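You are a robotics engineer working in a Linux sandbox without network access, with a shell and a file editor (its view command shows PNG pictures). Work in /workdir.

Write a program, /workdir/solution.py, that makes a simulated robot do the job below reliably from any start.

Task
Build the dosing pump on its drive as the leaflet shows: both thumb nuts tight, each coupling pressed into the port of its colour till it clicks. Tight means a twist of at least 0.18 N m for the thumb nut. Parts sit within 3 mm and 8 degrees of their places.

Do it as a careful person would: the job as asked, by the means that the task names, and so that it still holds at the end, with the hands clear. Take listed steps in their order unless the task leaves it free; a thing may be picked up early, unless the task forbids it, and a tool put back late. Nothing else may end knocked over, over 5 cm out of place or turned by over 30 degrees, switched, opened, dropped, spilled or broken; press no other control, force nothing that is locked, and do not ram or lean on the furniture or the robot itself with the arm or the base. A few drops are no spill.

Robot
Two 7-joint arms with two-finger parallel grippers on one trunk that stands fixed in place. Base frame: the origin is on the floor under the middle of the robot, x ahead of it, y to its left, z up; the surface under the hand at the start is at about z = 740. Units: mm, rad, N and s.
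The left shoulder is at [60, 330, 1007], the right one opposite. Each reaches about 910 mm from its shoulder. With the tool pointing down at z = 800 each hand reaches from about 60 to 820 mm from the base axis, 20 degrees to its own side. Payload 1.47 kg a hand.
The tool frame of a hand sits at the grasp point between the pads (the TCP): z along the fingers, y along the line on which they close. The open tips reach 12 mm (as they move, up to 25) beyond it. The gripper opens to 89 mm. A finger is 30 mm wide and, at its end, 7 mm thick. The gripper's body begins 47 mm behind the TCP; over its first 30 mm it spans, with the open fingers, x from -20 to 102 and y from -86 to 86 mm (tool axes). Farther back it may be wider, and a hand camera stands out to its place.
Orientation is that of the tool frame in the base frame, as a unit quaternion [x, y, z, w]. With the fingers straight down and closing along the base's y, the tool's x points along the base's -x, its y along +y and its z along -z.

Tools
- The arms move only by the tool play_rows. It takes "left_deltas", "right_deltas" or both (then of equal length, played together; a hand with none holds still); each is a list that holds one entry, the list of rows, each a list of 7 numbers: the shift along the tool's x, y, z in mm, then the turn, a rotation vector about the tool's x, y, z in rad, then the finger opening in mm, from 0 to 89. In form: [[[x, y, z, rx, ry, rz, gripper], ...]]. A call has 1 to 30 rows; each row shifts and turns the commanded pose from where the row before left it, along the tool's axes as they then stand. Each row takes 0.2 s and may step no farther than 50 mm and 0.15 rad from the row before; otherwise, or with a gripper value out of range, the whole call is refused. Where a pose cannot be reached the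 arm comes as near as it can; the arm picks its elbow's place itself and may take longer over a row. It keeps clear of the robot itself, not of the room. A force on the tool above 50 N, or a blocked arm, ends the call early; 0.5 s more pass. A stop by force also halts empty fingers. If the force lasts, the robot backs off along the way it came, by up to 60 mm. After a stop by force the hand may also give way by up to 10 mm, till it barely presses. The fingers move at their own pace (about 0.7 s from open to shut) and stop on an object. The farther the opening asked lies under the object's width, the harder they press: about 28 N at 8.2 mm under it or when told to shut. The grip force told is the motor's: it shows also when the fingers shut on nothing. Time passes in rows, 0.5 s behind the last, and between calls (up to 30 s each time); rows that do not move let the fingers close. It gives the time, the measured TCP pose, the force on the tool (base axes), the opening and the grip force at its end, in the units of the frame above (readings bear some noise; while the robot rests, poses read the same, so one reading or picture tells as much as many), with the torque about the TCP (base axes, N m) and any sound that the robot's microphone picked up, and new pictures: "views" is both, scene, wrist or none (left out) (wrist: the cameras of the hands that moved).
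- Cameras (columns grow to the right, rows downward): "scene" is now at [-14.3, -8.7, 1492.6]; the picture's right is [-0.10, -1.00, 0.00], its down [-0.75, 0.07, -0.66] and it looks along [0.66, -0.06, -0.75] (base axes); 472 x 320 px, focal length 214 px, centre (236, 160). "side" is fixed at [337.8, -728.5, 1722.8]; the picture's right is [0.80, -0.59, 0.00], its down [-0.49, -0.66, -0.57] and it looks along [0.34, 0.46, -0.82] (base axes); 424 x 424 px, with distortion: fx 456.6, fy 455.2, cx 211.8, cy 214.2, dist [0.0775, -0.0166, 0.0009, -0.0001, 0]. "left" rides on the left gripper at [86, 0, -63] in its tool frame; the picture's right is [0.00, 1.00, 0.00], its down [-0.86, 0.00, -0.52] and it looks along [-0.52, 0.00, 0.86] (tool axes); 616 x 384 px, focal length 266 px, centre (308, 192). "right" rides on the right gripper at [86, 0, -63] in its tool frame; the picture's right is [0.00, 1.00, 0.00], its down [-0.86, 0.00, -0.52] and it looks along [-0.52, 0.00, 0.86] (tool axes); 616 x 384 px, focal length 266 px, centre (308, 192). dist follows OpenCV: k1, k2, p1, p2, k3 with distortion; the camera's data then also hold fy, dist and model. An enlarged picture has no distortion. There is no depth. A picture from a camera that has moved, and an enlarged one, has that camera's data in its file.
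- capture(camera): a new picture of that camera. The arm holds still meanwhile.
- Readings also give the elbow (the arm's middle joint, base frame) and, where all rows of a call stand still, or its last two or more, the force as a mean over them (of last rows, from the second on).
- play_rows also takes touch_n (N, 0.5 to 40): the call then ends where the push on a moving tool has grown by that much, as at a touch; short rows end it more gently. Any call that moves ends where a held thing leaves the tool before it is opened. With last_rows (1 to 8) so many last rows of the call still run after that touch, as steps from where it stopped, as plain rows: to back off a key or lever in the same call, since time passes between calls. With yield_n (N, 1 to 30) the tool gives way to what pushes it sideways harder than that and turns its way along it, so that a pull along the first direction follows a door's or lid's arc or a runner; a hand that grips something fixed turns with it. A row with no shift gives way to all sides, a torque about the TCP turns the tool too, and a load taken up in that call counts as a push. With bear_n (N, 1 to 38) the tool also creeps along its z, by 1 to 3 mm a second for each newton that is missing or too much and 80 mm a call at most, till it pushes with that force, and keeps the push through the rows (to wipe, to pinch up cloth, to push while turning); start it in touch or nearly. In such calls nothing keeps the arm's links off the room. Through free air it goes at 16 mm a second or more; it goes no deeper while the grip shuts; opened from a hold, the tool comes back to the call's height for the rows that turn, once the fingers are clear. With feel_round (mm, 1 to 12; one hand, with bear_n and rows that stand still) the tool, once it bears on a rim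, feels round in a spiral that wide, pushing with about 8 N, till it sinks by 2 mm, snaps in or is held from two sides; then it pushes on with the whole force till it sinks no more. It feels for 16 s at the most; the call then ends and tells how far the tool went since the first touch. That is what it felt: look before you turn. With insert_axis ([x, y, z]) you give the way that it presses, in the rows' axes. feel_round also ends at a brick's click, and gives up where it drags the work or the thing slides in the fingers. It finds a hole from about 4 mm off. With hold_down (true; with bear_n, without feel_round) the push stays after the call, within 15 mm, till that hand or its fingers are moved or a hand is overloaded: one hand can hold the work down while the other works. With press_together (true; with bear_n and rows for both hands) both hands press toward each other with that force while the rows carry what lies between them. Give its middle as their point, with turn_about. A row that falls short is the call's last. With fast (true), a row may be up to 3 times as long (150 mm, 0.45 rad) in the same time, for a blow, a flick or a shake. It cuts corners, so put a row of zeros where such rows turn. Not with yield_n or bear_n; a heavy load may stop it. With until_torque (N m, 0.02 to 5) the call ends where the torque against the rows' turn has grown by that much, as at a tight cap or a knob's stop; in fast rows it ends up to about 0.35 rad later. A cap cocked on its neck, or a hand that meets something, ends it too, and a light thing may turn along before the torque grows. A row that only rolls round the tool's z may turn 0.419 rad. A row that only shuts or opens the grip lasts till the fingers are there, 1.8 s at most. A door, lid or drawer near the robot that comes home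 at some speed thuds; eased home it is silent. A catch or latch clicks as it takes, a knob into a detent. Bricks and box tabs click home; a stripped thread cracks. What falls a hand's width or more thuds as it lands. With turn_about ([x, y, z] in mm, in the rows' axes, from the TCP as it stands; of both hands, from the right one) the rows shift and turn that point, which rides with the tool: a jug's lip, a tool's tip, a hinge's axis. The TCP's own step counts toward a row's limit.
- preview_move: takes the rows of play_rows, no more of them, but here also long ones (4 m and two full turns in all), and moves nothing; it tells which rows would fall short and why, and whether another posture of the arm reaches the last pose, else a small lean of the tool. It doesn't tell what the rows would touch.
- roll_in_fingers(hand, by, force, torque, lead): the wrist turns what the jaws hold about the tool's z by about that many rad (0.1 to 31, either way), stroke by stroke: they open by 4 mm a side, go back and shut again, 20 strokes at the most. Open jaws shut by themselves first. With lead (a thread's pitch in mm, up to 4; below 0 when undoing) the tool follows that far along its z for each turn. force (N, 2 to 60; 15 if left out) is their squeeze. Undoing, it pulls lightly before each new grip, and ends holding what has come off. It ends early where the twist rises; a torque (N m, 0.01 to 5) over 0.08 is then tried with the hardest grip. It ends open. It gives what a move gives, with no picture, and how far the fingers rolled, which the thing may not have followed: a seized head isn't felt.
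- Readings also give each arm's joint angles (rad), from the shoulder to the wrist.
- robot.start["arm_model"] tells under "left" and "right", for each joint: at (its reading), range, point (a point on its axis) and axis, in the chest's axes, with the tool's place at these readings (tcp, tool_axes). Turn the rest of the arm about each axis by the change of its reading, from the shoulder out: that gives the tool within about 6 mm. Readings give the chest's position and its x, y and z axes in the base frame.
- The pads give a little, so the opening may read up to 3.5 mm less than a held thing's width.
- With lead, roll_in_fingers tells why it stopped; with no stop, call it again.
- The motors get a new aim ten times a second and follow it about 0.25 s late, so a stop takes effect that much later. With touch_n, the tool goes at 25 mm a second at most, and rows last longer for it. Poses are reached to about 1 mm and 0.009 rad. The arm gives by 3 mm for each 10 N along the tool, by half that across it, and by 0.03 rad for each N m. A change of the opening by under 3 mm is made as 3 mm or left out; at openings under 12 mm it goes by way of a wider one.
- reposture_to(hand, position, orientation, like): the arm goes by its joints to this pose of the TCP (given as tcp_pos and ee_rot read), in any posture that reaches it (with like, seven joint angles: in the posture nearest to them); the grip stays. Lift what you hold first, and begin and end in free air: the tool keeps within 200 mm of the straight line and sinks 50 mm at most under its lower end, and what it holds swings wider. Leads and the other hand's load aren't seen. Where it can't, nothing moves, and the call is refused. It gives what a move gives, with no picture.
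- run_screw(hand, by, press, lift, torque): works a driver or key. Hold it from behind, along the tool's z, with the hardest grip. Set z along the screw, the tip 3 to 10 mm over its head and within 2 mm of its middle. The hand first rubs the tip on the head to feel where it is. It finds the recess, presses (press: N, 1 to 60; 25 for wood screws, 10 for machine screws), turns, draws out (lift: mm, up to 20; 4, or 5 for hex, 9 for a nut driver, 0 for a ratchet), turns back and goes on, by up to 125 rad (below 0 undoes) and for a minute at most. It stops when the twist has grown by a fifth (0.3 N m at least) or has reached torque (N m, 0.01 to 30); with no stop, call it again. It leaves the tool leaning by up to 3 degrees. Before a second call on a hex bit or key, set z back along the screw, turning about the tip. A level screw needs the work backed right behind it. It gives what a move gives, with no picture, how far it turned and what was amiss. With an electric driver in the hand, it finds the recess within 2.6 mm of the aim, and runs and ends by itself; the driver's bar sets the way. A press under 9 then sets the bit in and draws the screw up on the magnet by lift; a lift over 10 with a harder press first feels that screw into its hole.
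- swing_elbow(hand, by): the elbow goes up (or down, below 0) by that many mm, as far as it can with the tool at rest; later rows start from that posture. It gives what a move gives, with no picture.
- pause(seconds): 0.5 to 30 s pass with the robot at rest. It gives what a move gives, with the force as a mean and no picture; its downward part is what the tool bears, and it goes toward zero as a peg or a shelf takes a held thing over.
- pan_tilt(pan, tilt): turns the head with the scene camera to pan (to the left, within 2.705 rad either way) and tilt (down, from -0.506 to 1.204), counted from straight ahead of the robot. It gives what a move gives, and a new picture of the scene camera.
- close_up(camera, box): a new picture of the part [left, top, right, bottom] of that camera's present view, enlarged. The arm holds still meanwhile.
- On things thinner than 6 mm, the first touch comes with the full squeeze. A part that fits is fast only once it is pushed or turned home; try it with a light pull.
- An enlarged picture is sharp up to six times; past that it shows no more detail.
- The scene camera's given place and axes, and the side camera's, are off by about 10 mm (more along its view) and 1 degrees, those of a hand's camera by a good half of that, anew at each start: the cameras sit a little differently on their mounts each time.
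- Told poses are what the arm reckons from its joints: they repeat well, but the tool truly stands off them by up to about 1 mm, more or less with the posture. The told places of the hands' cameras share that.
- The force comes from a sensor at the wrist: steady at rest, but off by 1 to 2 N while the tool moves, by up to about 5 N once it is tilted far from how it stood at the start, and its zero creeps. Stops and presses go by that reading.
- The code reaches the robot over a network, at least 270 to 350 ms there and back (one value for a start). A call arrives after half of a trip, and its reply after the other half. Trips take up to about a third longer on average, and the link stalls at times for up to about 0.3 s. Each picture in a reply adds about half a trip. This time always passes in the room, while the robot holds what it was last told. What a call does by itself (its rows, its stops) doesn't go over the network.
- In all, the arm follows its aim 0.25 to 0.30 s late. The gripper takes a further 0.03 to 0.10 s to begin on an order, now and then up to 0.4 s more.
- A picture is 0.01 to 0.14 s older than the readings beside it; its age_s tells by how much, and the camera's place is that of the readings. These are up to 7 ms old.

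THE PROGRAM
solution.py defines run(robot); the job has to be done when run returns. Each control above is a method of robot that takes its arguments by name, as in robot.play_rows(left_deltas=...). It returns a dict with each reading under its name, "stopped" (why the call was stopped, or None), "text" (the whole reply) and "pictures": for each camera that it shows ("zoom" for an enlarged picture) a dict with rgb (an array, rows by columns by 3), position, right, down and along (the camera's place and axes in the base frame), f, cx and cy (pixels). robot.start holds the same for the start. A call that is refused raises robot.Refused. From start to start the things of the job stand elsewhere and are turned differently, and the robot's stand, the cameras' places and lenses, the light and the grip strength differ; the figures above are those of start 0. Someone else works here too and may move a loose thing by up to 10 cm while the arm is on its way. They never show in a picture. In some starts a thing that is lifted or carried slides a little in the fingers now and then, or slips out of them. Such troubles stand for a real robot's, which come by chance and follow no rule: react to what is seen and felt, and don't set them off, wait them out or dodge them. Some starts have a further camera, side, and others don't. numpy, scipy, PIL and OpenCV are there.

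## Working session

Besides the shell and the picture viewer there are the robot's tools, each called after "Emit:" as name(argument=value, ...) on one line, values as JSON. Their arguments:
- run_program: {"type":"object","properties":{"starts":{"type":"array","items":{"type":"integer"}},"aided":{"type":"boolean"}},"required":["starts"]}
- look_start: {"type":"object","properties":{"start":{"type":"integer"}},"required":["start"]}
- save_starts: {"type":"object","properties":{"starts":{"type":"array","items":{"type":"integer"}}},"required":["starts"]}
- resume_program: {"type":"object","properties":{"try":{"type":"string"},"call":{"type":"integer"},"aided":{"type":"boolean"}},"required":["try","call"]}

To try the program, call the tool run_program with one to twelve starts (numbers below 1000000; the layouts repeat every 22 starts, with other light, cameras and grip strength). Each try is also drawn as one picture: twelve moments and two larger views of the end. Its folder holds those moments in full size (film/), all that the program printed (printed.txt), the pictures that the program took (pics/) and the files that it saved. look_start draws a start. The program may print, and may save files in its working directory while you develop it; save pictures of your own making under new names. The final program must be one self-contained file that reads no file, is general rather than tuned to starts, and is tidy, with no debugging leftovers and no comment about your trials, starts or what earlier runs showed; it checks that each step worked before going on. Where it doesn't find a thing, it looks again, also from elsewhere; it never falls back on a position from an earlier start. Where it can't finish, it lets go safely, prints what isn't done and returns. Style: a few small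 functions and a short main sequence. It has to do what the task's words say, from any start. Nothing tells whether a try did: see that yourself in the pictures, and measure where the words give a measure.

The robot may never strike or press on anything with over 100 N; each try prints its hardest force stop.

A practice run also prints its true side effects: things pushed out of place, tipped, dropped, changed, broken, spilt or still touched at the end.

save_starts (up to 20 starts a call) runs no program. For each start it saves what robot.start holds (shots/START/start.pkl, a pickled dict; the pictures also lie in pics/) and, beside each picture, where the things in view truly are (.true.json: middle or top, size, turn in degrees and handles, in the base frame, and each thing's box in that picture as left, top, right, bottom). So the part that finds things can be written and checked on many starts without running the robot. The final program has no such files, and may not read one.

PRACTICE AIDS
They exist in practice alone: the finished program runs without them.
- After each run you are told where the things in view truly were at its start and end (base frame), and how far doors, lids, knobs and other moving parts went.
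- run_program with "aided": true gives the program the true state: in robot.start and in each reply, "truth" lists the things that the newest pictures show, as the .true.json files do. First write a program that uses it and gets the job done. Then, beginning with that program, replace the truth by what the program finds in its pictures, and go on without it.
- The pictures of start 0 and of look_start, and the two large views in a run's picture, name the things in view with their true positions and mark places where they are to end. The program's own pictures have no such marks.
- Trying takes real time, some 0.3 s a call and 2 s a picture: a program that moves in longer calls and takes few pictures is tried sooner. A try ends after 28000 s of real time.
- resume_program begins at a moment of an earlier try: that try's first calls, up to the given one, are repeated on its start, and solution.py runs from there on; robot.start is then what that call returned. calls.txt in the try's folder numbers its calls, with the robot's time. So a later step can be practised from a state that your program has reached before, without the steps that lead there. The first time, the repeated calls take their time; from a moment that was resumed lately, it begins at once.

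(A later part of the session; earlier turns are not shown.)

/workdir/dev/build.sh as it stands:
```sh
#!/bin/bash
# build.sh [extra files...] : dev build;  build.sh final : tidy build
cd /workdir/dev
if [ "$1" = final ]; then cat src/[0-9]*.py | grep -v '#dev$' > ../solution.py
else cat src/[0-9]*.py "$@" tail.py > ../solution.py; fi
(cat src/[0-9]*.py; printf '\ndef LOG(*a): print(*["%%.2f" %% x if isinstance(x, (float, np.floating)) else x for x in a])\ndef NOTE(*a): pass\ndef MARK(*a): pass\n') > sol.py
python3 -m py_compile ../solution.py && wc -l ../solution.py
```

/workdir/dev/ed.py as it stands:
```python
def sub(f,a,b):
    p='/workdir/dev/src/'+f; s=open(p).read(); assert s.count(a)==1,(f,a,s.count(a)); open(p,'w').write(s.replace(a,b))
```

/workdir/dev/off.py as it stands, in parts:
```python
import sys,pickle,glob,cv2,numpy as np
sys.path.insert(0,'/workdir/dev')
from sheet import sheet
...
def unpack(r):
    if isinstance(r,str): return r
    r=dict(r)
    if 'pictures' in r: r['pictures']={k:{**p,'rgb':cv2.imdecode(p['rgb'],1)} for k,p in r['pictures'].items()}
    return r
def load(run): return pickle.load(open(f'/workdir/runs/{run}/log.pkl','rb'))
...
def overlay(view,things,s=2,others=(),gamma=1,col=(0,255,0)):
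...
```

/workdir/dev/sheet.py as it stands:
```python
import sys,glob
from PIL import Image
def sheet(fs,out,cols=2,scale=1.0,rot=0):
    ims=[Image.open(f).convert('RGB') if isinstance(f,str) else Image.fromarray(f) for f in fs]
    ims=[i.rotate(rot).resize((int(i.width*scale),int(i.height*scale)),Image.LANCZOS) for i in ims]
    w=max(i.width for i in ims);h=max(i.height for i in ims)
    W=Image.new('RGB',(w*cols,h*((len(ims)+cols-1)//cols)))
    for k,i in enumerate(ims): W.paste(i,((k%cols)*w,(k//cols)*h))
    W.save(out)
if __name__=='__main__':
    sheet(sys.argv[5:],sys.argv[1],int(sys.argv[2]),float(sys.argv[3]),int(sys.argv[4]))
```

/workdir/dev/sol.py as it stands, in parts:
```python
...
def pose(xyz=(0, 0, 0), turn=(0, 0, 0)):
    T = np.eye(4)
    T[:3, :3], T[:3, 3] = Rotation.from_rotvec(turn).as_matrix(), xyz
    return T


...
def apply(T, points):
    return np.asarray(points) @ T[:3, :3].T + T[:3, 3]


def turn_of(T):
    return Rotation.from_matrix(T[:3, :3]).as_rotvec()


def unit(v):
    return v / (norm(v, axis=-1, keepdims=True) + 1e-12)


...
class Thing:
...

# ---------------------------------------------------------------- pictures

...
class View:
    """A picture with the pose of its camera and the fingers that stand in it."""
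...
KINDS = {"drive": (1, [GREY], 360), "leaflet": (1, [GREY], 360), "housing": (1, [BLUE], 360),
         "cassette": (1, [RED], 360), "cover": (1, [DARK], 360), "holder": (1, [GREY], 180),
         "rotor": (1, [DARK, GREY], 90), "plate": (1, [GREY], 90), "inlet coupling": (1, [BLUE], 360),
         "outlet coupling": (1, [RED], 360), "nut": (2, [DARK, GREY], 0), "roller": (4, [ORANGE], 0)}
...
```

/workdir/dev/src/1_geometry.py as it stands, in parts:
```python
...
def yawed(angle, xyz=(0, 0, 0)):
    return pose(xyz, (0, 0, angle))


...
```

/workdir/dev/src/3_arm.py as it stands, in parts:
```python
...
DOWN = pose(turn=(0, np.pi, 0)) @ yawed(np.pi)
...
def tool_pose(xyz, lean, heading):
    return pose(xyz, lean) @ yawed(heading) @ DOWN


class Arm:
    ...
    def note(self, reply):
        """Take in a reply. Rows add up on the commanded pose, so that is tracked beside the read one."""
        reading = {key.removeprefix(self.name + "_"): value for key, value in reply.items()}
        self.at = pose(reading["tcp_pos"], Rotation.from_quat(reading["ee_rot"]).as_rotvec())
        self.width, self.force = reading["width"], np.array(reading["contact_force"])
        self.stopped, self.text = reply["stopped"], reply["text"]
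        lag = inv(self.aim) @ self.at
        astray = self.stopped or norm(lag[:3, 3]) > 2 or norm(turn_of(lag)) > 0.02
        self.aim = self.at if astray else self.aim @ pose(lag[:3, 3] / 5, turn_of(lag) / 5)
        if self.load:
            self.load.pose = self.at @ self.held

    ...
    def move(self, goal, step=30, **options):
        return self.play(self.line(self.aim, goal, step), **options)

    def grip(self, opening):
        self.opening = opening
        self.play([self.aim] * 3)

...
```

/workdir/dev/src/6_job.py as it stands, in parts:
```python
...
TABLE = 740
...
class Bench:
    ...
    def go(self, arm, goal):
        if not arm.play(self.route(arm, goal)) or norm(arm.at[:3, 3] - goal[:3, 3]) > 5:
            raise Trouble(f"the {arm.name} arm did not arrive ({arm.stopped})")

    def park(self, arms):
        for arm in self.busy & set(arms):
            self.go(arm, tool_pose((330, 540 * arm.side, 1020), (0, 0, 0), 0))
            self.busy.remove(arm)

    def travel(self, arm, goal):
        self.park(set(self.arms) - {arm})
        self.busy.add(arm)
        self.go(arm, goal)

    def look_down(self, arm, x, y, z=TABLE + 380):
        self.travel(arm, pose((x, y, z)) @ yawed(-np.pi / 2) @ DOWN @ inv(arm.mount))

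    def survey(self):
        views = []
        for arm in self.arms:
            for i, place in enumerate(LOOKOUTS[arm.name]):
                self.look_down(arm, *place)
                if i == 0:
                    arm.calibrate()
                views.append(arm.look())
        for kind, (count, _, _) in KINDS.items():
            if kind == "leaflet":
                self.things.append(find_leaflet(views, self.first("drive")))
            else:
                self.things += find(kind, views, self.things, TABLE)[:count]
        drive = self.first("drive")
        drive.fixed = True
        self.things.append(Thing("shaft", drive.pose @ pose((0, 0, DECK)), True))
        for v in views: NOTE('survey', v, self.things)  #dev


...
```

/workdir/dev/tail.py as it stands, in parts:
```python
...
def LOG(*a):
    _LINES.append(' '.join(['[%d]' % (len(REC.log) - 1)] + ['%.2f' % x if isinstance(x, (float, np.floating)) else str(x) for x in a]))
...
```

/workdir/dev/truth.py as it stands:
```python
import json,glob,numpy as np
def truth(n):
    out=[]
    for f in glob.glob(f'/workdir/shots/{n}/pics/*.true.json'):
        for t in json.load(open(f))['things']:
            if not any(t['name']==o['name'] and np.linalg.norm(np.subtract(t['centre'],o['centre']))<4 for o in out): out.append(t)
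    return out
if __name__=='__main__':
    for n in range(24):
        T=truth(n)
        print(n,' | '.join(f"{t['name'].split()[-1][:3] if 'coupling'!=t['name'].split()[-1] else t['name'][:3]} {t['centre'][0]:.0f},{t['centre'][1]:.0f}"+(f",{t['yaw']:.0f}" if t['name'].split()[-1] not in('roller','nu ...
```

```bash
cd /workdir; python3 - <<'E'
import sys; sys.path.insert(0,'dev')
from truth import truth
for n in range(40):
    for t in truth(n):
        if t['foot_top_z'][0]<739 or t['tilt'] not in (0,90): print(n,t)
E
cat > dev/show.py <<'E'
"""show.py run sel [cols] [scale]: overlays of noted views; sel = call numbers / tags, comma separated, or a-b"""
import sys; sys.path.insert(0,'/workdir/dev')
from off import *
from sol import *
def rundir(r):
    r=str(r)
    if '_' not in r: r=f'{int(r):03d}_*'
    else: a,b=r.split('_'); r=f'{int(a):03d}_start{b.replace("start","")}'
    return sorted(glob.glob(f'/workdir/runs/{r}'))[0].split('/')[-1]
def notes(run):
    run=rundir(run); L=load(run); N,M=pickle.load(open(f'/workdir/runs/{run}/notes.pkl','rb'))
    return L,N,M
def view_of(L,n):
    p=next(iter(unpack(L[n['call']][2])['pictures'].values()))
    v=View(p,n['pose'],n['tool'],50); v.fingers=[Thing(*f) for f in n['fingers']]
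    return v,[Thing(*t) for t in n['things']]
def chosen(sel,n):
    for s in sel.split(','):
        if s==n['tag'] or s==str(n['call']): return True
        if '-' in s and int(s.split('-')[0])<=n['call']<=int(s.split('-')[1]): return True
if __name__=='__main__':
    L,N,M=notes(sys.argv[1]); ims=[]
    s=float(sys.argv[4]) if len(sys.argv)>4 else 1
    for n in N:
        if chosen(sys.argv[2],n):
            v,things=view_of(L,n)
            im=overlay(v,[t for t in things if norm(t.middle-v.eye)<450 or n['tag']=='survey'],max(1,int(s)),gamma=0.75)
            cv2.putText(im,f"{n['call']} {n['tag']}",(5,20),0,.7,(255,0,255),2); ims.append(im)
    sheet(ims,'/tmp/s.png',int(sys.argv[3]) if len(sys.argv)>3 else 3,min(s,1)); print(len(ims))
E
```

```text
3 {'name': 'inlet coupling', 'centre': [686.0, 89.0, 748.0], 'size': [17.0, 17.0, 47.0], 'yaw': 56.0, 'tilt': 90, 'foot_top_z': [737.0, 760.0], 'box': [143, 220, 155, 233]}
7 {'name': 'outlet coupling', 'centre': [796.0, 205.0, 748.0], 'size': [17.0, 17.0, 47.0], 'yaw': -3.0, 'tilt': 90, 'foot_top_z': [737.0, 760.0], 'box': [58, 237, 75, 251]}
25 {'name': 'inlet coupling', 'centre': [686.0, 89.0, 748.0], 'size': [17.0, 17.0, 47.0], 'yaw': 56.0, 'tilt': 90, 'foot_top_z': [737.0, 760.0], 'box': [184, 248, 193, 259]}
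29 {'name': 'outlet coupling', 'centre': [796.0, 205.0, 748.0], 'size': [17.0, 17.0, 47.0], 'yaw': -3.0, 'tilt': 90, 'foot_top_z': [737.0, 760.0], 'box': [238, 134, 244, 143]}
```

Emit:
run_program(starts=[0])

```text
start 0: the program ran to its end; ended at 115 s after 41 calls; force stops 0; side effects: pump rotor is still touched; picture: runs/013_start0/film.png
truly, at the start (base frame, mm): pump rotor middle [767.0, -26.0, 753.0], turned 16.0 degrees; pump roller middle [493.0, -6.0, 748.0], turned -146.0 degrees; pump roller middle [762.0, 278.0, 748.0], turned 8.0 degrees; pump roller middle [684.0, 204.0, 748.0], turned -94.0 degrees; rotor plate middle [647.0, 151.0, 750.0], turned -177.0 degrees; pump housing middle [541.0, -414.0, 753.0], turned 110.0 degrees; tube cassette middle [692.0, -618.0, 752.0], turned 88.0 degrees; pump cover middle [785.0, -371.0, 750.0], turned -88.0 degrees; thumb nut middle [556.0, -85.0, 749.0], turned 77.0 degrees; thumb nut middle [550.0, 7.0, 749.0], turned -37.0 degrees; inlet coupling middle [824.0, 126.0, 748.0], turned -76.0 degrees; outlet coupling middle [564.0, 249.0, 748.0], turned -39.0 degrees; coupling holder middle [769.0, 97.0, 751.0], turned -120.0 degrees
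truly, at the end (base frame, mm): pump rotor middle [747.0, -52.0, 815.0], turned 13.0 degrees; pump roller middle [493.0, -6.0, 748.0], turned -146.0 degrees; pump roller middle [762.0, 278.0, 748.0], turned 8.0 degrees; pump roller middle [684.0, 204.0, 748.0], turned -94.0 degrees; pump roller middle [738.0, -128.0, 748.0], turned -109.0 degrees; rotor plate middle [647.0, 151.0, 750.0], turned -177.0 degrees; pump housing middle [541.0, -414.0, 753.0], turned 110.0 degrees; tube cassette middle [692.0, -618.0, 752.0], turned 88.0 degrees; pump cover middle [785.0, -371.0, 750.0], turned -88.0 degrees; thumb nut middle [556.0, -85.0, 749.0], turned 77.0 degrees; thumb nut middle [550.0, 7.0, 749.0], turned -37.0 degrees; inlet coupling middle [824.0, 126.0, 748.0], turned -76.0 degrees; outlet coupling middle [564.0, 249.0, 748.0], turned -39.0 degrees; coupling holder middle [769.0, 97.0, 751.0], turned -120.0 degrees; leaflet middle [967.0, -169.0, 873.0], turned -91.0 degrees
arm, over(10))
    ~~~~~~~~~~~~^^^^^^^^^^^^^^^
  File "solution.py", line 772, in travel
    self.go(arm, goal)
    ~~~~~~~^^^^^^^^^^^
  File "solution.py", line 762, in go
    raise Trouble(f"the {arm.name} arm did not arrive ({arm.stopped})")
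<run_path>.Trouble: the left arm did not arrive (None)

calls 42 cpu 22
```

```bash
cd /workdir; cat runs/013_start0/dev.txt; python3 - <<'E'
import sys; sys.path.insert(0,'dev')
from off import *
L=load('013_start0')
for n,k,r in L[-2:]:
    print(n,np.array(list(k.values())[0]) if n=='play_rows' else k); print(r['text'])
E
python3 dev/show.py 13 hover,lifted 2 1
```

```text
[31]   find drive [(1.2, [649.0, -160.0, 789.0]), (0.77, [945.0, -35.0, 790.0]), (0.75, [941.0, -171.0, 791.0]), (0.71, [943.0, -135.0, 791.0]), (0.63, [951.0, -298.0, 791.0])]
[31]   find housing [(1.35, [538.0, -415.0, 753.0])]
[31]   find cassette [(1.25, [688.0, -618.0, 751.0])]
[31]   find cover [(1.3, [781.0, -372.0, 748.0]), (0.72, [1026.0, -333.0, 749.0]), (0.39, [605.0, 537.0, 750.0])]
[31]   find holder [(1.39, [768.0, 98.0, 750.0]), (0.68, [907.0, -381.0, 751.0]), (0.66, [939.0, -360.0, 750.0]), (0.37, [632.0, 147.0, 751.0]), (0.35, [978.0, -402.0, 751.0])]
[31]   find rotor [(1.33, [766.0, -26.0, 751.0]), (0.54, [645.0, 153.0, 753.0])]
[31]   find plate [(1.43, [646.0, 150.0, 750.0]), (0.66, [1037.0, 17.0, 750.0]), (0.56, [897.0, -379.0, 750.0]), (0.52, [567.0, -96.0, 750.0]), (0.29, [568.0, -902.0, 750.0])]
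[31]   find inlet coupling [(1.12, [823.0, 125.0, 748.0])]
[31]   find outlet coupling [(1.22, [563.0, 249.0, 748.0])]
[31]   find nut [(1.14, [556.0, -84.0, 747.0]), (1.09, [549.0, 7.0, 747.0])]
[31]   find roller [(1.58, [761.0, 278.0, 747.0]), (1.53, [683.0, 204.0, 747.0]), (1.42, [492.0, -5.0, 748.0]), (1.09, [736.0, -128.0, 747.0])]
[31] rotor [766.17 -26.14 751.22] left cost 2.30 lean 25.00 direct
[35]   seen 1.51 [766.57 -26.24 752.52] [ 0.39 -0.1   1.31]
[38]   grip 50.80 51 [-1.5  0.1  0. ]
[40]   load 0.37 [-0.4   0.2   0.67] [ 0.13 -0.09 -0.37]
[41] Traceback (most recent call last):
  File "solution.py", line 1006, in run
    _run(REC)
    ~~~~^^^^^
  File "solution.py", line 965, in run
    install(bench, seat)
    ~~~~~~~^^^^^^^^^^^^^
  File "solution.py", line 937, in install
    goal = align(bench, arm, seat, plan.goal)
  File "solution.py", line 912, in align
    bench.travel(arm, over(10))
    ~~~~~~~~~~~~^^^^^^^^^^^^^^^
  File "solution.py", line 772, in travel
    self.go(arm, goal)
    ~~~~~~~^^^^^^^^^^^
  File "solution.py", line 762, in go
    raise Trouble(f"the {arm.name} arm did not arrive ({arm.stopped})")
<run_path>.Trouble: the left arm did not arrive (None)

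close_up {'camera': 'left', 'box': [94.9, 110.4, 533.9, 384.0]}
1.40 times; it has an f, cx and cy of its own
play_rows [[[  0.51  -0.    -1.09  -0.    -0.    -0.    42.  ]
  [  6.56  18.5  -21.34  -0.01  -0.     0.03  42.  ]
  [ -0.08  18.59  -5.76  -0.01  -0.     0.03  42.  ]
  [  0.44  18.66  -5.52  -0.01  -0.     0.03  42.  ]
  [  0.96  18.71  -5.28  -0.01   0.     0.03  42.  ]
  [ 12.43  18.73 -28.63  -0.01   0.     0.03  42.  ]
  [  2.01  18.75  -4.8   -0.01   0.     0.03  42.  ]
  [  2.54  18.75  -4.55  -0.01   0.     0.03  42.  ]
  [  0.88  18.73   0.37  -0.01   0.     0.03  42.  ]
  [  1.41  18.7    0.6   -0.01   0.     0.03  42.  ]
  [-14.45   0.04  30.58  -0.     0.     0.    42.  ]
  [ -0.     0.     0.     0.     0.     0.    42.  ]]]
t: 114.8
left_tcp_pos: [741.5, -48.7, 835.5]
left_ee_rot: [0.939, -0.269, 0.206, 0.06]
left_contact_force: [-1.8, 0.2, -0.6]
left_ft_torque: [-0.03, -0.25, 0.05]
left_width: 50.8
left_grip_force: 23.8
left_joint angles: [3.063, -1.529, -1.567, 1.031, -1.709, 1.196, 0.426]
left_elbow: [355.8, 301.1, 1019.1]
left hand out of reach, approached as far as the arm can: row 3 (row 3: joint 1 at its end (1 is at the shoulder); short by 7.0 mm and 0.017 rad)
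right_tcp_pos: [330.0, -540.0, 1020.1]
right_ee_rot: [1.0, 0.001, 0.001, 0.0]
right_contact_force: [-0.3, -0.2, -0.1]
right_ft_torque: [0.03, -0.04, -0.01]
right_width: 88.8
right_grip_force: 0.2
right_joint angles: [1.908, 0.531, -2.677, 2.325, 0.237, 1.306, -0.89]
right_elbow: [47.1, -220.9, 1283.9]
left joints allow a turn about the tool's z of: [3.491, -2.618]
chest position: [-0.0, -0.0, 1007.0]
chest axes: [[1.0, 0.0, 0.0], [0.0, 1.0, 0.0], [0.0, 0.0, 1.0]]
head pan, tilt: [-0.098, 0.85]
2
```

View /tmp/s.png

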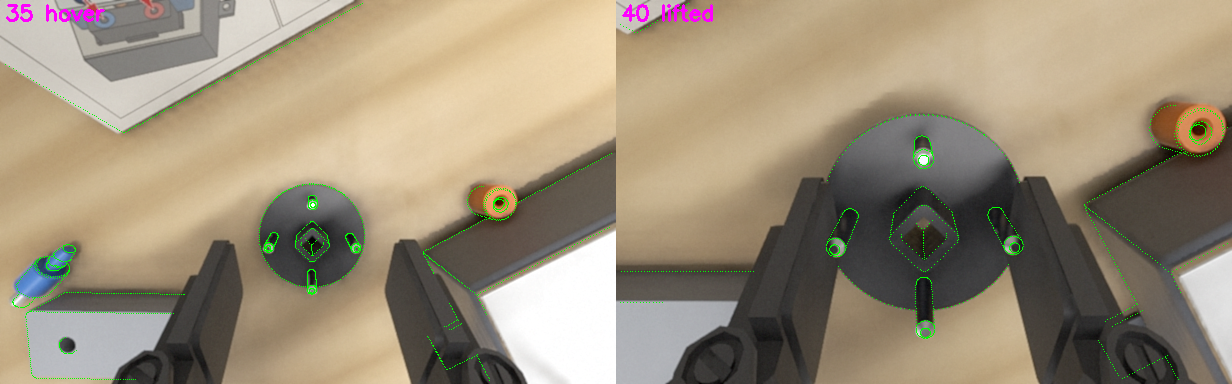

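```bash
cd /workdir; python3 - <<'E'
import sys; sys.path.insert(0,'dev')
from off import *
L=load('013_start0')
import pprint
for s in ('left','right'):
    m=L[0][2]['arm_model'][s]
    for k,v in m.items(): print(s,k,np.array(v).tolist())
for i,(n,k,r) in enumerate(L):
    if n=='play_rows':
        s=list(k)[0].split('_')[0]
        print(i,s,len(list(k.values())[0][0]),r['t'],r[s+'_tcp_pos'],np.array(r[s+'_joint angles']),r[s+'_elbow'])
E
```

```text
left at [1.27444, -0.42045, -0.75625, 2.16054, -0.29461, 1.3076, -2.49792]
left range [[-3.05433, 3.05433], [-2.02458, 2.05949], [-3.05433, 3.05433], [-0.05236, 3.15905], [-3.05433, 3.05433], [-1.65806, 3.10669], [-3.05433, 3.05433]]
left point [[60.0, 330.0, 0.0], [60.0, 330.0, 0.0], [25.1, 444.4, 267.5], [69.7, 421.5, 283.1], [363.4, 229.8, 265.3], [363.4, 229.8, 265.3], [424.2, 184.4, 168.2]]
left axis [[0.0, 0.0, -1.0], [0.9564, 0.2921, 0.0], [0.1192, -0.3903, -0.9129], [0.5128, 0.8116, -0.28], [-0.7729, 0.5784, 0.2609], [0.5992, 0.8006, 0.0003], [0.0005, -0.0007, 1.0]]
left slides [False, False, False, False, False, False, False]
left tcp [424.1, 184.5, 18.4]
left tool_axes [[-1.0, -0.0012, 0.0005], [-0.0012, 1.0, 0.0007], [-0.0005, 0.0007, -1.0]]
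right at [1.4207, -0.53983, -0.83915, 2.12302, -0.39933, 1.41424, -2.4178]
right range [[-3.05433, 3.05433], [-2.02458, 2.05949], [-3.05433, 3.05433], [-0.05236, 3.15905], [-3.05433, 3.05433], [-1.65806, 3.10669], [-3.05433, 3.05433]]
right point [[60.0, -330.0, 0.0], [60.0, -330.0, 0.0], [37.5, -478.9, 251.3], [80.6, -455.0, 269.4], [362.3, -245.9, 285.9], [362.3, -245.9, 285.9], [419.1, -195.7, 188.8]]
right axis [[0.0, 0.0, 1.0], [-0.9888, 0.1495, 0.0], [-0.0768, -0.5082, 0.8578], [-0.5652, 0.731, 0.3824], [0.7396, 0.6543, -0.1577], [-0.6628, 0.7488, -0.0017], [-0.0002, -0.0025, -1.0]]
right slides [False, False, False, False, False, False, False]
right tcp [419.1, -196.1, 39.0]
right tool_axes [[-1.0, -0.0008, 0.0002], [-0.0008, 1.0, -0.0025], [-0.0002, -0.0025, -1.0]]
1 right 26 6.1 [329.4, -540.2, 1020.6] [ 0.21 -0.63 -0.68  2.31 -0.39  1.36 -0.29] [-70.1, -391.1, 1268.1]
2 left 30 13.1 [517.9, 241.2, 1020.8] [ 0.5  -0.39 -0.27  2.45 -0.41  0.56  0.52] [11.2, 372.2, 1298.1]
3 left 3 15.2 [517.9, 241.2, 1020.6] [ 0.5  -0.39 -0.27  2.46 -0.41  0.56  0.52] [11.2, 372.2, 1298.1]
5 left 3 17.6 [517.9, 241.2, 1020.6] [ 0.5  -0.39 -0.27  2.46 -0.41  0.56  0.52] [11.2, 372.2, 1298.1]
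7 left 3 20.0 [517.9, 241.2, 1020.7] [ 0.5  -0.39 -0.27  2.46 -0.41  0.56  0.52] [11.2, 372.2, 1298.1]
10 left 15 25.7 [749.1, 258.2, 1031.4] [ 0.39  0.39 -0.33  1.59  0.1   0.65  0.06] [210.8, 285.9, 1259.8]
12 left 17 30.6 [729.0, -2.5, 1032.4] [ 0.75  0.66 -0.36  1.15 -0.05  0.88  0.55] [232.0, 193.9, 1208.1]
14 left 15 35.1 [499.6, -2.7, 1033.3] [ 1.13 -0.03 -0.37  2.04 -0.54  0.8   1.08] [94.1, 301.1, 1300.9]
16 left 30 42.5 [330.0, 539.2, 1020.6] [ 0.7  -0.99 -0.91  2.27 -0.72  1.61  0.05] [-88.0, 508.1, 1194.1]
17 left 2 43.8 [330.3, 538.6, 1020.4] [ 0.7  -0.99 -0.91  2.27 -0.72  1.61  0.05] [-88.0, 508.1, 1194.1]
18 right 14 47.7 [517.5, -470.6, 1021.0] [ 0.45 -0.45 -0.75  2.42 -0.27  0.55 -0.14] [-8.0, -403.2, 1287.1]
19 right 3 49.8 [517.4, -470.6, 1021.0] [ 0.45 -0.45 -0.75  2.42 -0.27  0.55 -0.14] [-8.0, -403.2, 1287.1]
21 right 3 52.2 [517.4, -470.6, 1021.0] [ 0.45 -0.45 -0.75  2.42 -0.27  0.55 -0.14] [-8.0, -403.2, 1287.1]
23 right 3 54.7 [517.4, -470.6, 1021.0] [ 0.45 -0.45 -0.75  2.42 -0.27  0.55 -0.14] [-8.0, -403.2, 1287.1]
26 right 15 60.1 [746.5, -490.0, 1011.0] [ 0.39  0.58 -0.85  1.51  0.8   0.79 -0.7 ] [251.0, -293.9, 1232.1]
28 right 16 64.8 [725.6, -239.9, 1011.6] [ 1.01  0.53 -1.03  1.7   0.57  0.65 -0.19] [189.1, -209.2, 1247.2]
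30 right 15 69.3 [496.2, -239.6, 1010.7] [ 2.49  0.66 -2.29  2.52  0.64  0.62 -0.22] [-37.1, -206.1, 1259.0]
32 right 21 93.8 [329.8, -539.8, 1020.3] [ 1.91  0.53 -2.68  2.33  0.24  1.31 -0.89] [46.0, -221.1, 1283.1]
33 left 30 101.4 [668.2, 97.7, 860.3] [ 2.68 -0.82 -2.13  1.71 -0.94  0.75  0.52] [289.0, 395.0, 1185.8]
34 left 10 104.4 [761.9, -24.0, 816.8] [ 3.06 -1.49 -1.71  0.98 -1.61  1.1   0.45] [355.8, 302.0, 1023.8]
36 left 2 106.3 [761.3, -24.3, 805.0] [ 3.06 -1.5  -1.72  0.98 -1.61  1.08  0.43] [356.0, 302.0, 1019.0]
37 left 9 109.0 [761.4, -24.3, 773.3] [ 3.06 -1.62 -1.61  0.97 -1.77  1.11  0.43] [356.0, 301.9, 990.0]
38 left 3 110.7 [761.2, -24.4, 773.1] [ 3.06 -1.62 -1.61  0.97 -1.77  1.11  0.43] [356.0, 301.9, 990.0]
39 left 4 112.5 [761.4, -24.5, 807.6] [ 3.05 -1.57 -1.59  0.98 -1.74  1.16  0.43] [356.1, 302.9, 1006.1]
41 left 12 114.8 [741.5, -48.7, 835.5] [ 3.06 -1.53 -1.57  1.03 -1.71  1.2   0.43] [355.8, 301.1, 1019.1]
```

View /workdir/runs/013_start0/film.png

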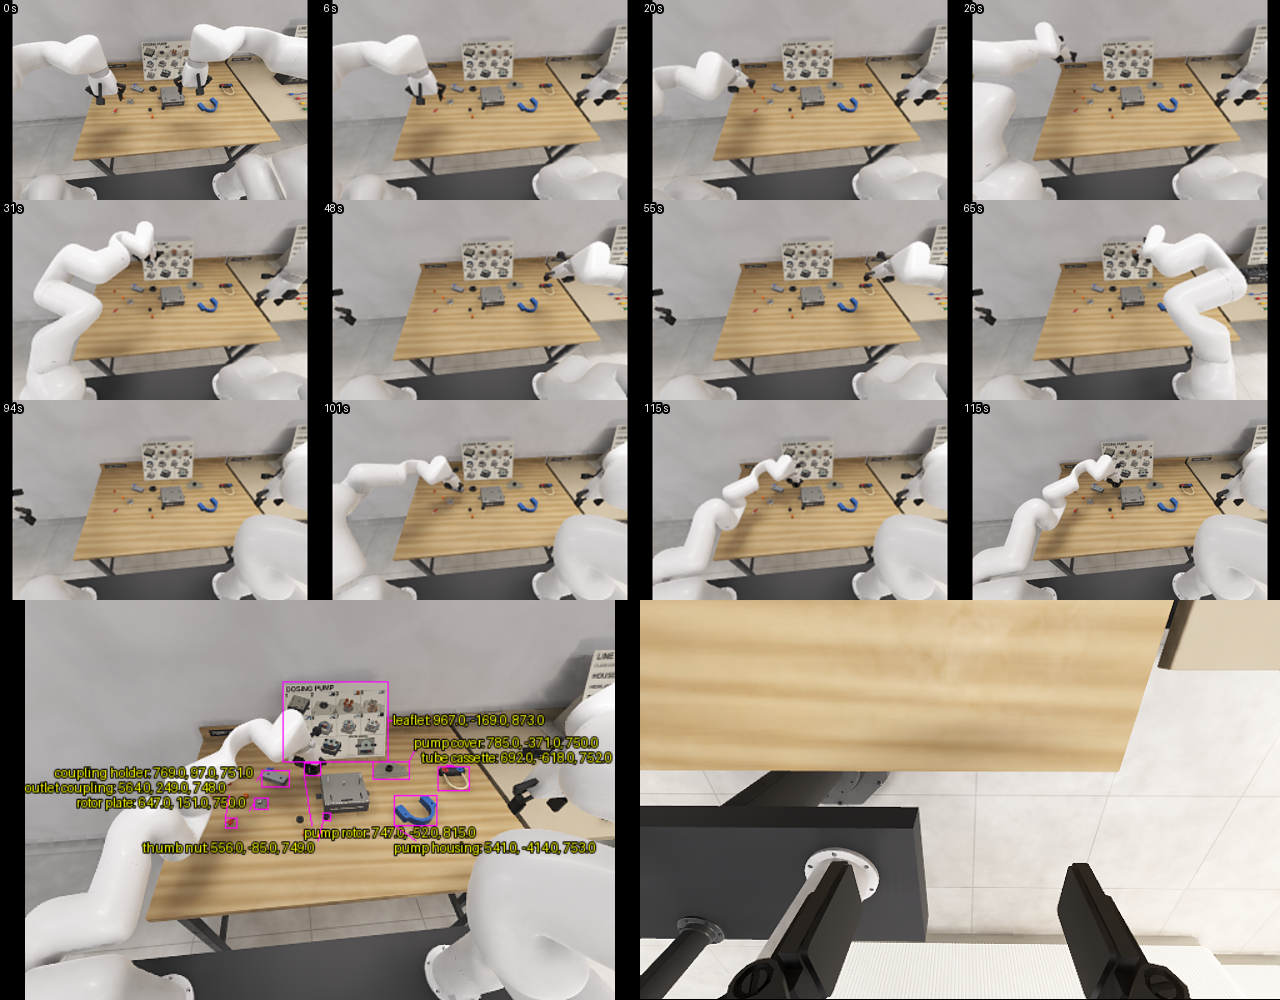

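```bash
cd /workdir; cat > dev/kin.py <<'E'
import sys; sys.path.insert(0,'/workdir/dev')
from off import *
from sol import *
class K:
    def __init__(s,start,name):
        m=start['arm_model'][name]; s.q0=np.array(m['at']); s.p=np.array(m['point'])+start['chest position']; s.a=unit(np.array(m['axis'])); s.range=np.array(m['range'])
        s.T0=np.eye(4); s.T0[:3,:3]=Rotation.from_matrix(np.array(m['tool_axes']).T).as_matrix(); s.T0[:3,3]=np.add(m['tcp'],start['chest position'])
    def fk(s,q):
        T=np.eye(4); P=[];A=[]
        for p,a,d in zip(s.p,s.a,q-s.q0):
            P.append(apply(T,p)); A.append(T[:3,:3]@a); T=T@pose(p,a*d)@pose(-p)
        T=T@s.T0; P=np.array(P);A=np.array(A)
        return T,np.r_[np.cross(A,T[:3,3]-P).T/1000,A.T],P
    def ik(s,q,G,W=np.ones(7),lam=1e-3,rest=None,k=0,n=6):
        for i in range(n):
            T,J,_=s.fk(q); e=np.r_[(G[:3,3]-T[:3,3])/1000,turn_of(G@inv(T))]
            Jp=(J*W).T@inv((J*W)@J.T+lam**2*np.eye(6)); dq=Jp@e
            if rest is not None and i==0: dq+=(np.eye(7)-Jp@J)@(rest-q)*k
            q=np.clip(q+dq,*s.range.T)
        return q
def tcp(r,s): return pose(r[s+'_tcp_pos'],Rotation.from_quat(r[s+'_ee_rot']).as_rotvec())
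if __name__=='__main__':
    L=load(sys.argv[1]); Ks={s:K(L[0][2],s) for s in ('left','right')}; last=L[0][2]
    for i,(n,k,r) in enumerate(L):
        if n=='play_rows':
            s=list(k)[0].split('_')[0]; rows=list(k.values())[0][0]
            if len(rows)>5:
                q=np.array(last[s+'_joint angles']); T=Ks[s].fk(q)[0]; q1=np.array(r[s+'_joint angles']); qs=q
                for row in rows:
                    T=T@pose(row[:3],row[3:6]); q=Ks[s].ik(q,T)
                print(i,s,'from',qs,'true',q1,'sim',q,'fk err %.1f'%norm(Ks[s].fk(q1)[0][:3,3]-r[s+'_tcp_pos']))
        if not isinstance(r,str) and 'left_tcp_pos' in r: last=r
E
OMP_NUM_THREADS=1 python3 dev/kin.py 013_start0
```

```text
1 right from [ 1.42 -0.54 -0.84  2.12 -0.4   1.41 -2.42] true [ 0.21 -0.63 -0.68  2.31 -0.39  1.36 -0.29] sim [ 0.22 -0.64 -0.69  2.31 -0.4   1.37 -0.28] fk err 0.2
2 left from [ 1.27 -0.42 -0.76  2.16 -0.29  1.31 -2.5 ] true [ 0.5  -0.39 -0.27  2.45 -0.41  0.56  0.52] sim [ 0.5  -0.39 -0.27  2.46 -0.41  0.56  0.52] fk err 0.4
10 left from [ 0.5  -0.39 -0.27  2.46 -0.41  0.56  0.52] true [ 0.39  0.39 -0.33  1.59  0.1   0.65  0.06] sim [ 0.43  0.39 -0.37  1.58  0.12  0.65  0.05] fk err 0.4
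12 left from [ 0.39  0.39 -0.33  1.59  0.1   0.65  0.06] true [ 0.75  0.66 -0.36  1.15 -0.05  0.88  0.55] sim [ 0.74  0.65 -0.34  1.17 -0.07  0.87  0.55] fk err 1.5
14 left from [ 0.75  0.66 -0.36  1.15 -0.05  0.88  0.55] true [ 1.13 -0.03 -0.37  2.04 -0.54  0.8   1.08] sim [ 1.18 -0.03 -0.41  2.04 -0.54  0.8   1.08] fk err 1.0
16 left from [ 1.13 -0.03 -0.37  2.04 -0.54  0.8   1.08] true [ 0.7  -0.99 -0.91  2.27 -0.72  1.61  0.05] sim [ 0.68 -0.97 -0.91  2.26 -0.71  1.6   0.03] fk err 0.6
18 right from [ 0.21 -0.63 -0.68  2.31 -0.39  1.36 -0.29] true [ 0.45 -0.45 -0.75  2.42 -0.27  0.55 -0.14] sim [ 0.44 -0.45 -0.75  2.42 -0.25  0.55 -0.16] fk err 0.4
26 right from [ 0.45 -0.45 -0.75  2.42 -0.27  0.55 -0.14] true [ 0.39  0.58 -0.85  1.51  0.8   0.79 -0.7 ] sim [ 0.41  0.59 -0.88  1.51  0.82  0.8  -0.72] fk err 0.4
28 right from [ 0.39  0.58 -0.85  1.51  0.8   0.79 -0.7 ] true [ 1.01  0.53 -1.03  1.7   0.57  0.65 -0.19] sim [ 1.    0.52 -1.01  1.7   0.57  0.65 -0.19] fk err 0.3
30 right from [ 1.01  0.53 -1.03  1.7   0.57  0.65 -0.19] true [ 2.49  0.66 -2.29  2.52  0.64  0.62 -0.22] sim [ 2.52  0.65 -2.32  2.52  0.6   0.6  -0.19] fk err 0.9
32 right from [ 2.49  0.66 -2.29  2.52  0.64  0.62 -0.22] true [ 1.91  0.53 -2.68  2.33  0.24  1.31 -0.89] sim [ 2.2   0.48 -2.91  2.33  0.11  1.28 -0.77] fk err 0.1
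33 left from [ 0.7  -0.99 -0.91  2.27 -0.72  1.61  0.05] true [ 2.68 -0.82 -2.13  1.71 -0.94  0.75  0.52] sim [ 2.7  -0.8  -2.16  1.72 -0.9   0.73  0.5 ] fk err 0.5
34 left from [ 2.68 -0.82 -2.13  1.71 -0.94  0.75  0.52] true [ 3.06 -1.49 -1.71  0.98 -1.61  1.1   0.45] sim [ 3.05 -1.29 -2.09  1.01 -1.22  0.9   0.42] fk err 1.3
37 left from [ 3.06 -1.5  -1.72  0.98 -1.61  1.08  0.43] true [ 3.06 -1.62 -1.61  0.97 -1.77  1.11  0.43] sim [ 3.05 -1.56 -1.73  0.97 -1.66  1.05  0.44] fk err 0.3
41 left from [ 3.05 -1.57 -1.59  0.98 -1.74  1.16  0.43] true [ 3.06 -1.53 -1.57  1.03 -1.71  1.2   0.43] sim [ 3.05 -1.49 -1.57  1.15 -1.68  1.2   0.42] fk err 0.5
```

```bash
cd /workdir/dev; python3 - <<'E'
from ed import sub
sub('3_arm.py','''        self.stopped, self.text =''','''        self.joints = reading["joint angles"]
        self.stopped, self.text =''')
sub('3_arm.py','''    def grip(self, opening):''','''    def swing(self, goal):
        """Go through free air to the goal, in the posture that has the elbow on top."""
        twist, outward = self.twist(goal)
        like = [float(-self.side * outward), 0.3, 0, 1.8, 0, 1, float(self.side * twist)]
        try:
            self.note(self.robot.reposture_to(hand=self.name, position=goal[:3, 3].tolist(), like=like,
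                                              orientation=Rotation.from_matrix(goal[:3, :3]).as_quat().tolist()))
            LOG('swing', self.name, np.array(like), np.array(self.joints))  #dev
        except self.robot.Refused as e:
            LOG('refused', e)  #dev
            self.move(goal)

    def lift_elbow(self):
        if abs(self.joints[2]) > 0.5:
            j = np.array(self.joints)  #dev
            self.note(self.robot.swing_elbow(hand=self.name, by=100))
            LOG('elbow', j, np.array(self.joints), self.text[-200:])  #dev

    def grip(self, opening):''')
sub('6_job.py','''            self.go(arm, tool_pose((330, 540 * arm.side, 1020), (0, 0, 0), 0))
            self.busy.remove(arm)
''','''            rest = tool_pose((540, 540 * arm.side, TABLE + 190), (0, 0, 0), 0)
            if arm.at[2, 3] < rest[2, 3]:
                self.go(arm, rest)
            arm.swing(rest)
            self.busy.remove(arm)
''')
sub('6_job.py','''        self.busy.add(arm)
        self.go(arm, goal)
''','''        self.busy.add(arm)
        self.go(arm, goal)
        arm.lift_elbow()
''')
sub('6_job.py','''        self.travel(arm, pose((x, y, z)) @ yawed(-np.pi / 2) @ DOWN @ inv(arm.mount))
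''','''        self.park(set(self.arms) - {arm})
        self.busy.add(arm)
        arm.swing(pose((x, y, z)) @ yawed(-np.pi / 2) @ DOWN @ inv(arm.mount))
''')
sub('6_job.py','''        for kind, (count, _, _) in KINDS.items():''','''        self.park(self.arms)
        for kind, (count, _, _) in KINDS.items():''')
E
./build.sh
```

```text
1039 ../solution.py
```

Emit:
run_program(starts=[0])

```text
start 0: the program ran to its end; ended at 269 s after 126 calls; force stops 0; side effects: none; picture: runs/014_start0/film.png
truly, at the start (base frame, mm): pump rotor middle [767.0, -26.0, 753.0], turned 16.0 degrees; pump roller middle [493.0, -6.0, 748.0], turned -146.0 degrees; pump roller middle [762.0, 278.0, 748.0], turned 8.0 degrees; pump roller middle [684.0, 204.0, 748.0], turned -94.0 degrees; rotor plate middle [647.0, 151.0, 750.0], turned -177.0 degrees; pump housing middle [541.0, -414.0, 753.0], turned 110.0 degrees; tube cassette middle [692.0, -618.0, 752.0], turned 88.0 degrees; pump cover middle [785.0, -371.0, 750.0], turned -88.0 degrees; thumb nut middle [556.0, -85.0, 749.0], turned 77.0 degrees; thumb nut middle [550.0, 7.0, 749.0], turned -37.0 degrees; inlet coupling middle [824.0, 126.0, 748.0], turned -76.0 degrees; outlet coupling middle [564.0, 249.0, 748.0], turned -39.0 degrees; coupling holder middle [769.0, 97.0, 751.0], turned -120.0 degrees
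truly, at the end (base frame, mm): pump rotor middle [660.0, -160.0, 808.0], turned -1.0 degrees; pump roller middle [676.0, -144.0, 807.0], turned -136.0 degrees; pump roller middle [644.0, -144.0, 807.0], turned -6.0 degrees; pump roller middle [643.0, -177.0, 807.0], turned -121.0 degrees; pump roller middle [738.0, -128.0, 748.0], turned -109.0 degrees; rotor plate middle [647.0, 151.0, 750.0], turned -177.0 degrees; pump housing middle [541.0, -414.0, 753.0], turned 110.0 degrees; tube cassette middle [692.0, -618.0, 752.0], turned 88.0 degrees; pump cover middle [785.0, -371.0, 750.0], turned -88.0 degrees; thumb nut middle [556.0, -85.0, 749.0], turned 77.0 degrees; thumb nut middle [550.0, 7.0, 749.0], turned -37.0 degrees; inlet coupling middle [824.0, 126.0, 748.0], turned -76.0 degrees; outlet coupling middle [564.0, 249.0, 748.0], turned -39.0 degrees; leaflet middle [967.0, -169.0, 873.0], turned -91.0 degrees; coupling holder middle [769.0, 97.0, 751.0], turned -120.0 degrees
^^^^
  File "solution.py", line 958, in install
    take(bench, thing, plan)
    ~~~~^^^^^^^^^^^^^^^^^^^^
  File "solution.py", line 884, in take
    raise Trouble(f"the hand met something on its way down to the {thing.kind}")
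<run_path>.Trouble: the hand met something on its way down to the roller

calls 127 cpu 35
```

```bash
cd /workdir; grep -v find runs/014_start0/dev.txt | cut -c1-220
```

```text
[1] swing right [-0.41  0.3   0.    1.8   0.    1.   -0.41] [-0.47  0.21  0.07  1.89 -0.02  1.04 -0.4 ]
[2] swing left [0.26 0.3  0.   1.8  0.   1.   0.26] [ 0.24 -0.37 -0.02  2.46 -0.24  0.54  0.39]
[10] swing left [0.13 0.3  0.   1.8  0.   1.   0.14] [ 0.04  0.38  0.1   1.58 -0.15  0.66  0.22]
[12] swing left [0.55 0.3  0.   1.8  0.   1.   0.56] [ 0.68  0.65 -0.25  1.16 -0.15  0.88  0.59]
[14] swing left [0.82 0.3  0.   1.8  0.   1.   0.82] [ 0.42 -0.03  0.33  2.05 -0.51  0.78  1.07]
[16] swing left [-0.41  0.3   0.    1.8   0.    1.   -0.41] [-0.43  0.21  0.03  1.89 -0.01  1.04 -0.41]
[17] swing right [-0.4   0.3   0.    1.8   0.    1.   -0.41] [-0.35 -0.32  0.01  2.41  0.34  0.56 -0.58]
[25] swing right [-0.27  0.3   0.    1.8   0.    1.   -0.27] [-0.2   0.43 -0.07  1.56  0.24  0.64 -0.4 ]
[27] swing right [0.17 0.3  0.   1.8  0.   1.   0.17] [ 0.07  0.32  0.09  1.72 -0.21  0.58  0.3 ]
[29] swing right [0.3 0.3 0.  1.8 0.  1.  0.3] [ 0.33 -0.44 -0.08  2.54 -0.35  0.53  0.5 ]
[31] swing right [-0.41  0.3   0.    1.8   0.    1.   -0.41] [-0.48  0.21  0.07  1.89 -0.02  1.04 -0.4 ]
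[31] rotor [766.33 -26.28 751.53] left cost 2.31 lean 25.00 direct
[34]   seen 1.52 [766.1  -26.03 751.68] [-0.23  0.25  0.14]
[37]   grip 50.80 51 [-1.4 -0.2  1.1]
[39]   load 0.40 [ 0.08 -0.14  0.49] [ 0.63  0.1  -1.14]
[42]   load 0.41 [-0.66  0.26  0.44] [-0.2  -0.22 -0.42]
[42]   seat 0.62 [-0.98  0.31  0.09] [0.28 0.25 0.02]
[42]   miss 0.43 [-0.04 -0.27 -0.17]
[44]   load 0.42 [ 0.38 -0.16  0.36] [-0.02 -0.19  0.41]
[44]   seat 0.56 [-0.11  0.07  0.02] [0.11 0.08 0.01]
[44]   miss 0.56 [-0.29 -0.29  0.22]
[46]   load 0.39 [ 0.04  0.34 -0.3 ] [ 0.17  0.02 -0.63]
[46]   seat 0.59 [-0.08  0.04  0.27] [0.2  0.04 0.05]
[46]   miss 0.47 [ 0.32 -0.07 -0.41]
[48]   load 0.44 [-0.28 -0.39  0.19] [-0.03  0.15  0.63]
[48]   seat 0.56 [ 0.08  0.12 -0.3 ] [ 0.14  0.08 -0.04]
[48]   miss 0.67 [-0.23  0.23  0.68]
[50]   lower 23.92 3.50 [-2.3  0.5  0.1] stopped in row 16 (left hand): the force on the tool changed by as much as was asked; the commanded pose now lies on the row's line, as far along as the tool got
[50]   seated [ 0.66 -0.29  0.82]
[52]   left [-2.1  0.5 -0.7] None
[53] roller [492.28  -5.72 747.64] right cost 1.63 lean 10.00 direct
[56] swing left [-0.41  0.3   0.    1.8   0.    1.   -0.41] [-0.41  0.21  0.    1.89 -0.    1.03 -0.41]
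[59]   seen 1.43 [491.48  -6.54 747.58] [-0.79 -0.82 -0.06]
[62]   grip 18.00 18 [ 0.3 -0.1  0.1]
[64]   load 0.58 [ 0.26 -0.26  1.45] [-0.08 -0.71  0.07]
[67]   load 0.37 [ 0.67  0.15 -1.56] [-0.58  1.45  1.52]
[67]   seat 0.45 [-0.43 -1.04  0.46] [-0.43  0.41  0.06]
[67]   miss 0.91 [-0.76  1.11  1.89]
[69]   load 0.39 [ 0.32 -0.32  0.6 ] [ 0.16 -1.45  1.07]
[69]   seat 0.36 [ 0.22 -0.07  1.08] [ 0.36 -0.05 -0.14]
[69]   miss 1.12 [ 0.57 -1.23  1.02]
[71]   load 0.43 [ 0.07 -0.06 -0.2 ] [ 0.09 -0.12  0.73]
[71]   seat 0.41 [ 0.09  0.02 -0.16] [0.26 0.08 0.06]
[71]   miss 1.03 [-0.05 -0.29  0.76]
[73]   load 0.43 [-0.17  0.75 -0.21] [ 0.11  0.15 -0.64]
[73]   seat 0.45 [ 0.1  -0.26  0.27] [ 0.32 -0.03 -0.  ]
[73]   miss 1.01 [-0.01 -0.11 -0.35]
[75]   lower 28.26 3.50 [ 0.4 -0.1  0.6] stopped in row 19 (right hand): the force on the tool changed by as much as was asked; the commanded pose now lies on the row's line, as far along as the tool got
[75]   seated [-0.12 -0.12  0.85]
[77]   left [ 0.  -0.5  0. ] None
[78] roller [761.12 277.94 746.7 ] left cost 3.33 lean 15.00 direct
[80] swing right [-0.41  0.3   0.    1.8   0.    1.   -0.41] [-0.51  0.21  0.11  1.89 -0.03  1.04 -0.39]
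[82]   seen 1.48 [761.1  278.34 746.82] [-0.01  0.4   0.11]
[85]   grip 18.00 18 [-0.9 -0.2  0.1]
[87]   load 0.55 [-0.03 -0.38  0.35] [ 0.07 -0.15 -0.65]
[90]   load 0.48 [-0.31  0.2   0.29] [ 0.21  0.48 -0.24]
[90]   seat 0.46 [-0.18  1.14 -1.1 ] [ 0.04  0.04 -0.16]
[90]   miss 1.62 [ 0.06  0.54 -0.7 ]
[92]   load 0.53 [ 0.28 -0.01 -0.89] [-0.1  -0.03  0.22]
[92]   seat 0.29 [-0.06  0.21  0.3 ] [ 0.05 -0.8  -0.62]
[92]   miss 0.62 [-0.02 -0.05 -0.57]
[94]   load 0.51 [ 0.43 -0.05 -0.31] [-0.14 -0.   -0.04]
[94]   seat 0.31 [-0.02  0.06 -0.1 ] [-0.07 -0.56  0.04]
[94]   miss 0.24 [ 0.01 -0.21  0.05]
[95]   lower 28.09 3.91 [-0.9  0.3  2.8] None
[95]   seated [ 0.6  -0.29  1.86]
[97]   left [-1.2  0.1 -0.6] None
[98] roller [683.38 203.84 746.93] right cost 6.30 lean 40.00 direct
[101] swing left [-0.41  0.3   0.    1.8   0.    1.   -0.41] [-0.46  0.21  0.05  1.88 -0.02  1.05 -0.4 ]
[104]   seen 1.49 [682.87 202.94 746.86] [-0.51 -0.89 -0.07]
[107]   grip 17.60 18 [-0.1 -0.3 -0.3]
[109]   load 0.71 [ 0.37 -0.26  2.26] [ 0.25 -1.39  0.65]
[112]   load 0.53 [ 0.03 -0.46  0.16] [-0.02 -0.99 -0.97]
[112]   seat 0.43 [ 0.1  -0.57 -1.36] [-0.15  0.72  0.52]
[112]   miss 1.45 [ 0.86 -0.69 -0.09]
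[114]   load 0.68 [ 0.27  0.62 -1.18] [-0.12  1.67  0.3 ]
[114]   seat 0.41 [-0.11 -0.4   1.06] [0.   0.35 0.38]
[114]   miss 0.73 [-0.51  1.4   0.67]
[116]   load 0.42 [-3.54  0.    2.94] [-0.03  0.75  0.51]
[116]   seat 0.36 [0.04 0.07 0.07] [-0.1   0.44  0.07]
[116]   miss 1.03 [-0.56  1.01  0.64]
[118]   load 0.41 [-0.75  0.05 -0.02] [ 0.01  1.87 -1.35]
[118]   seat 0.38 [ 0.03 -0.34 -0.01] [-0.06  0.49 -0.  ]
[118]   miss 0.09 [ 0.19  2.24 -0.91]
[119]   lower 28.47 0.03 [ 0.3 -0.2  0.2] None
[119]   seated [-0.77 -0.25 -3.03]
[121]   left [ 0.  -0.2 -0.1] None
[122] roller [ 736.62 -127.57  747.44] right cost 6.63 lean 0.00 direct
[124]   seen 0.95 [ 736.33 -128.02  747.52] [-0.29 -0.45  0.08]
[126] Traceback (most recent call last):
  File "solution.py", line 1032, in run
    _run(REC)
    ~~~~^^^^^
  File "solution.py", line 991, in run
    install(bench, seat)
    ~~~~~~~^^^^^^^^^^^^^
  File "solution.py", line 958, in install
    take(bench, thing, plan)
    ~~~~^^^^^^^^^^^^^^^^^^^^
  File "solution.py", line 884, in take
    raise Trouble(f"the hand met something on its way down to the {thing.kind}")
<run_path>.Trouble: the hand met something on its way down to the roller
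```

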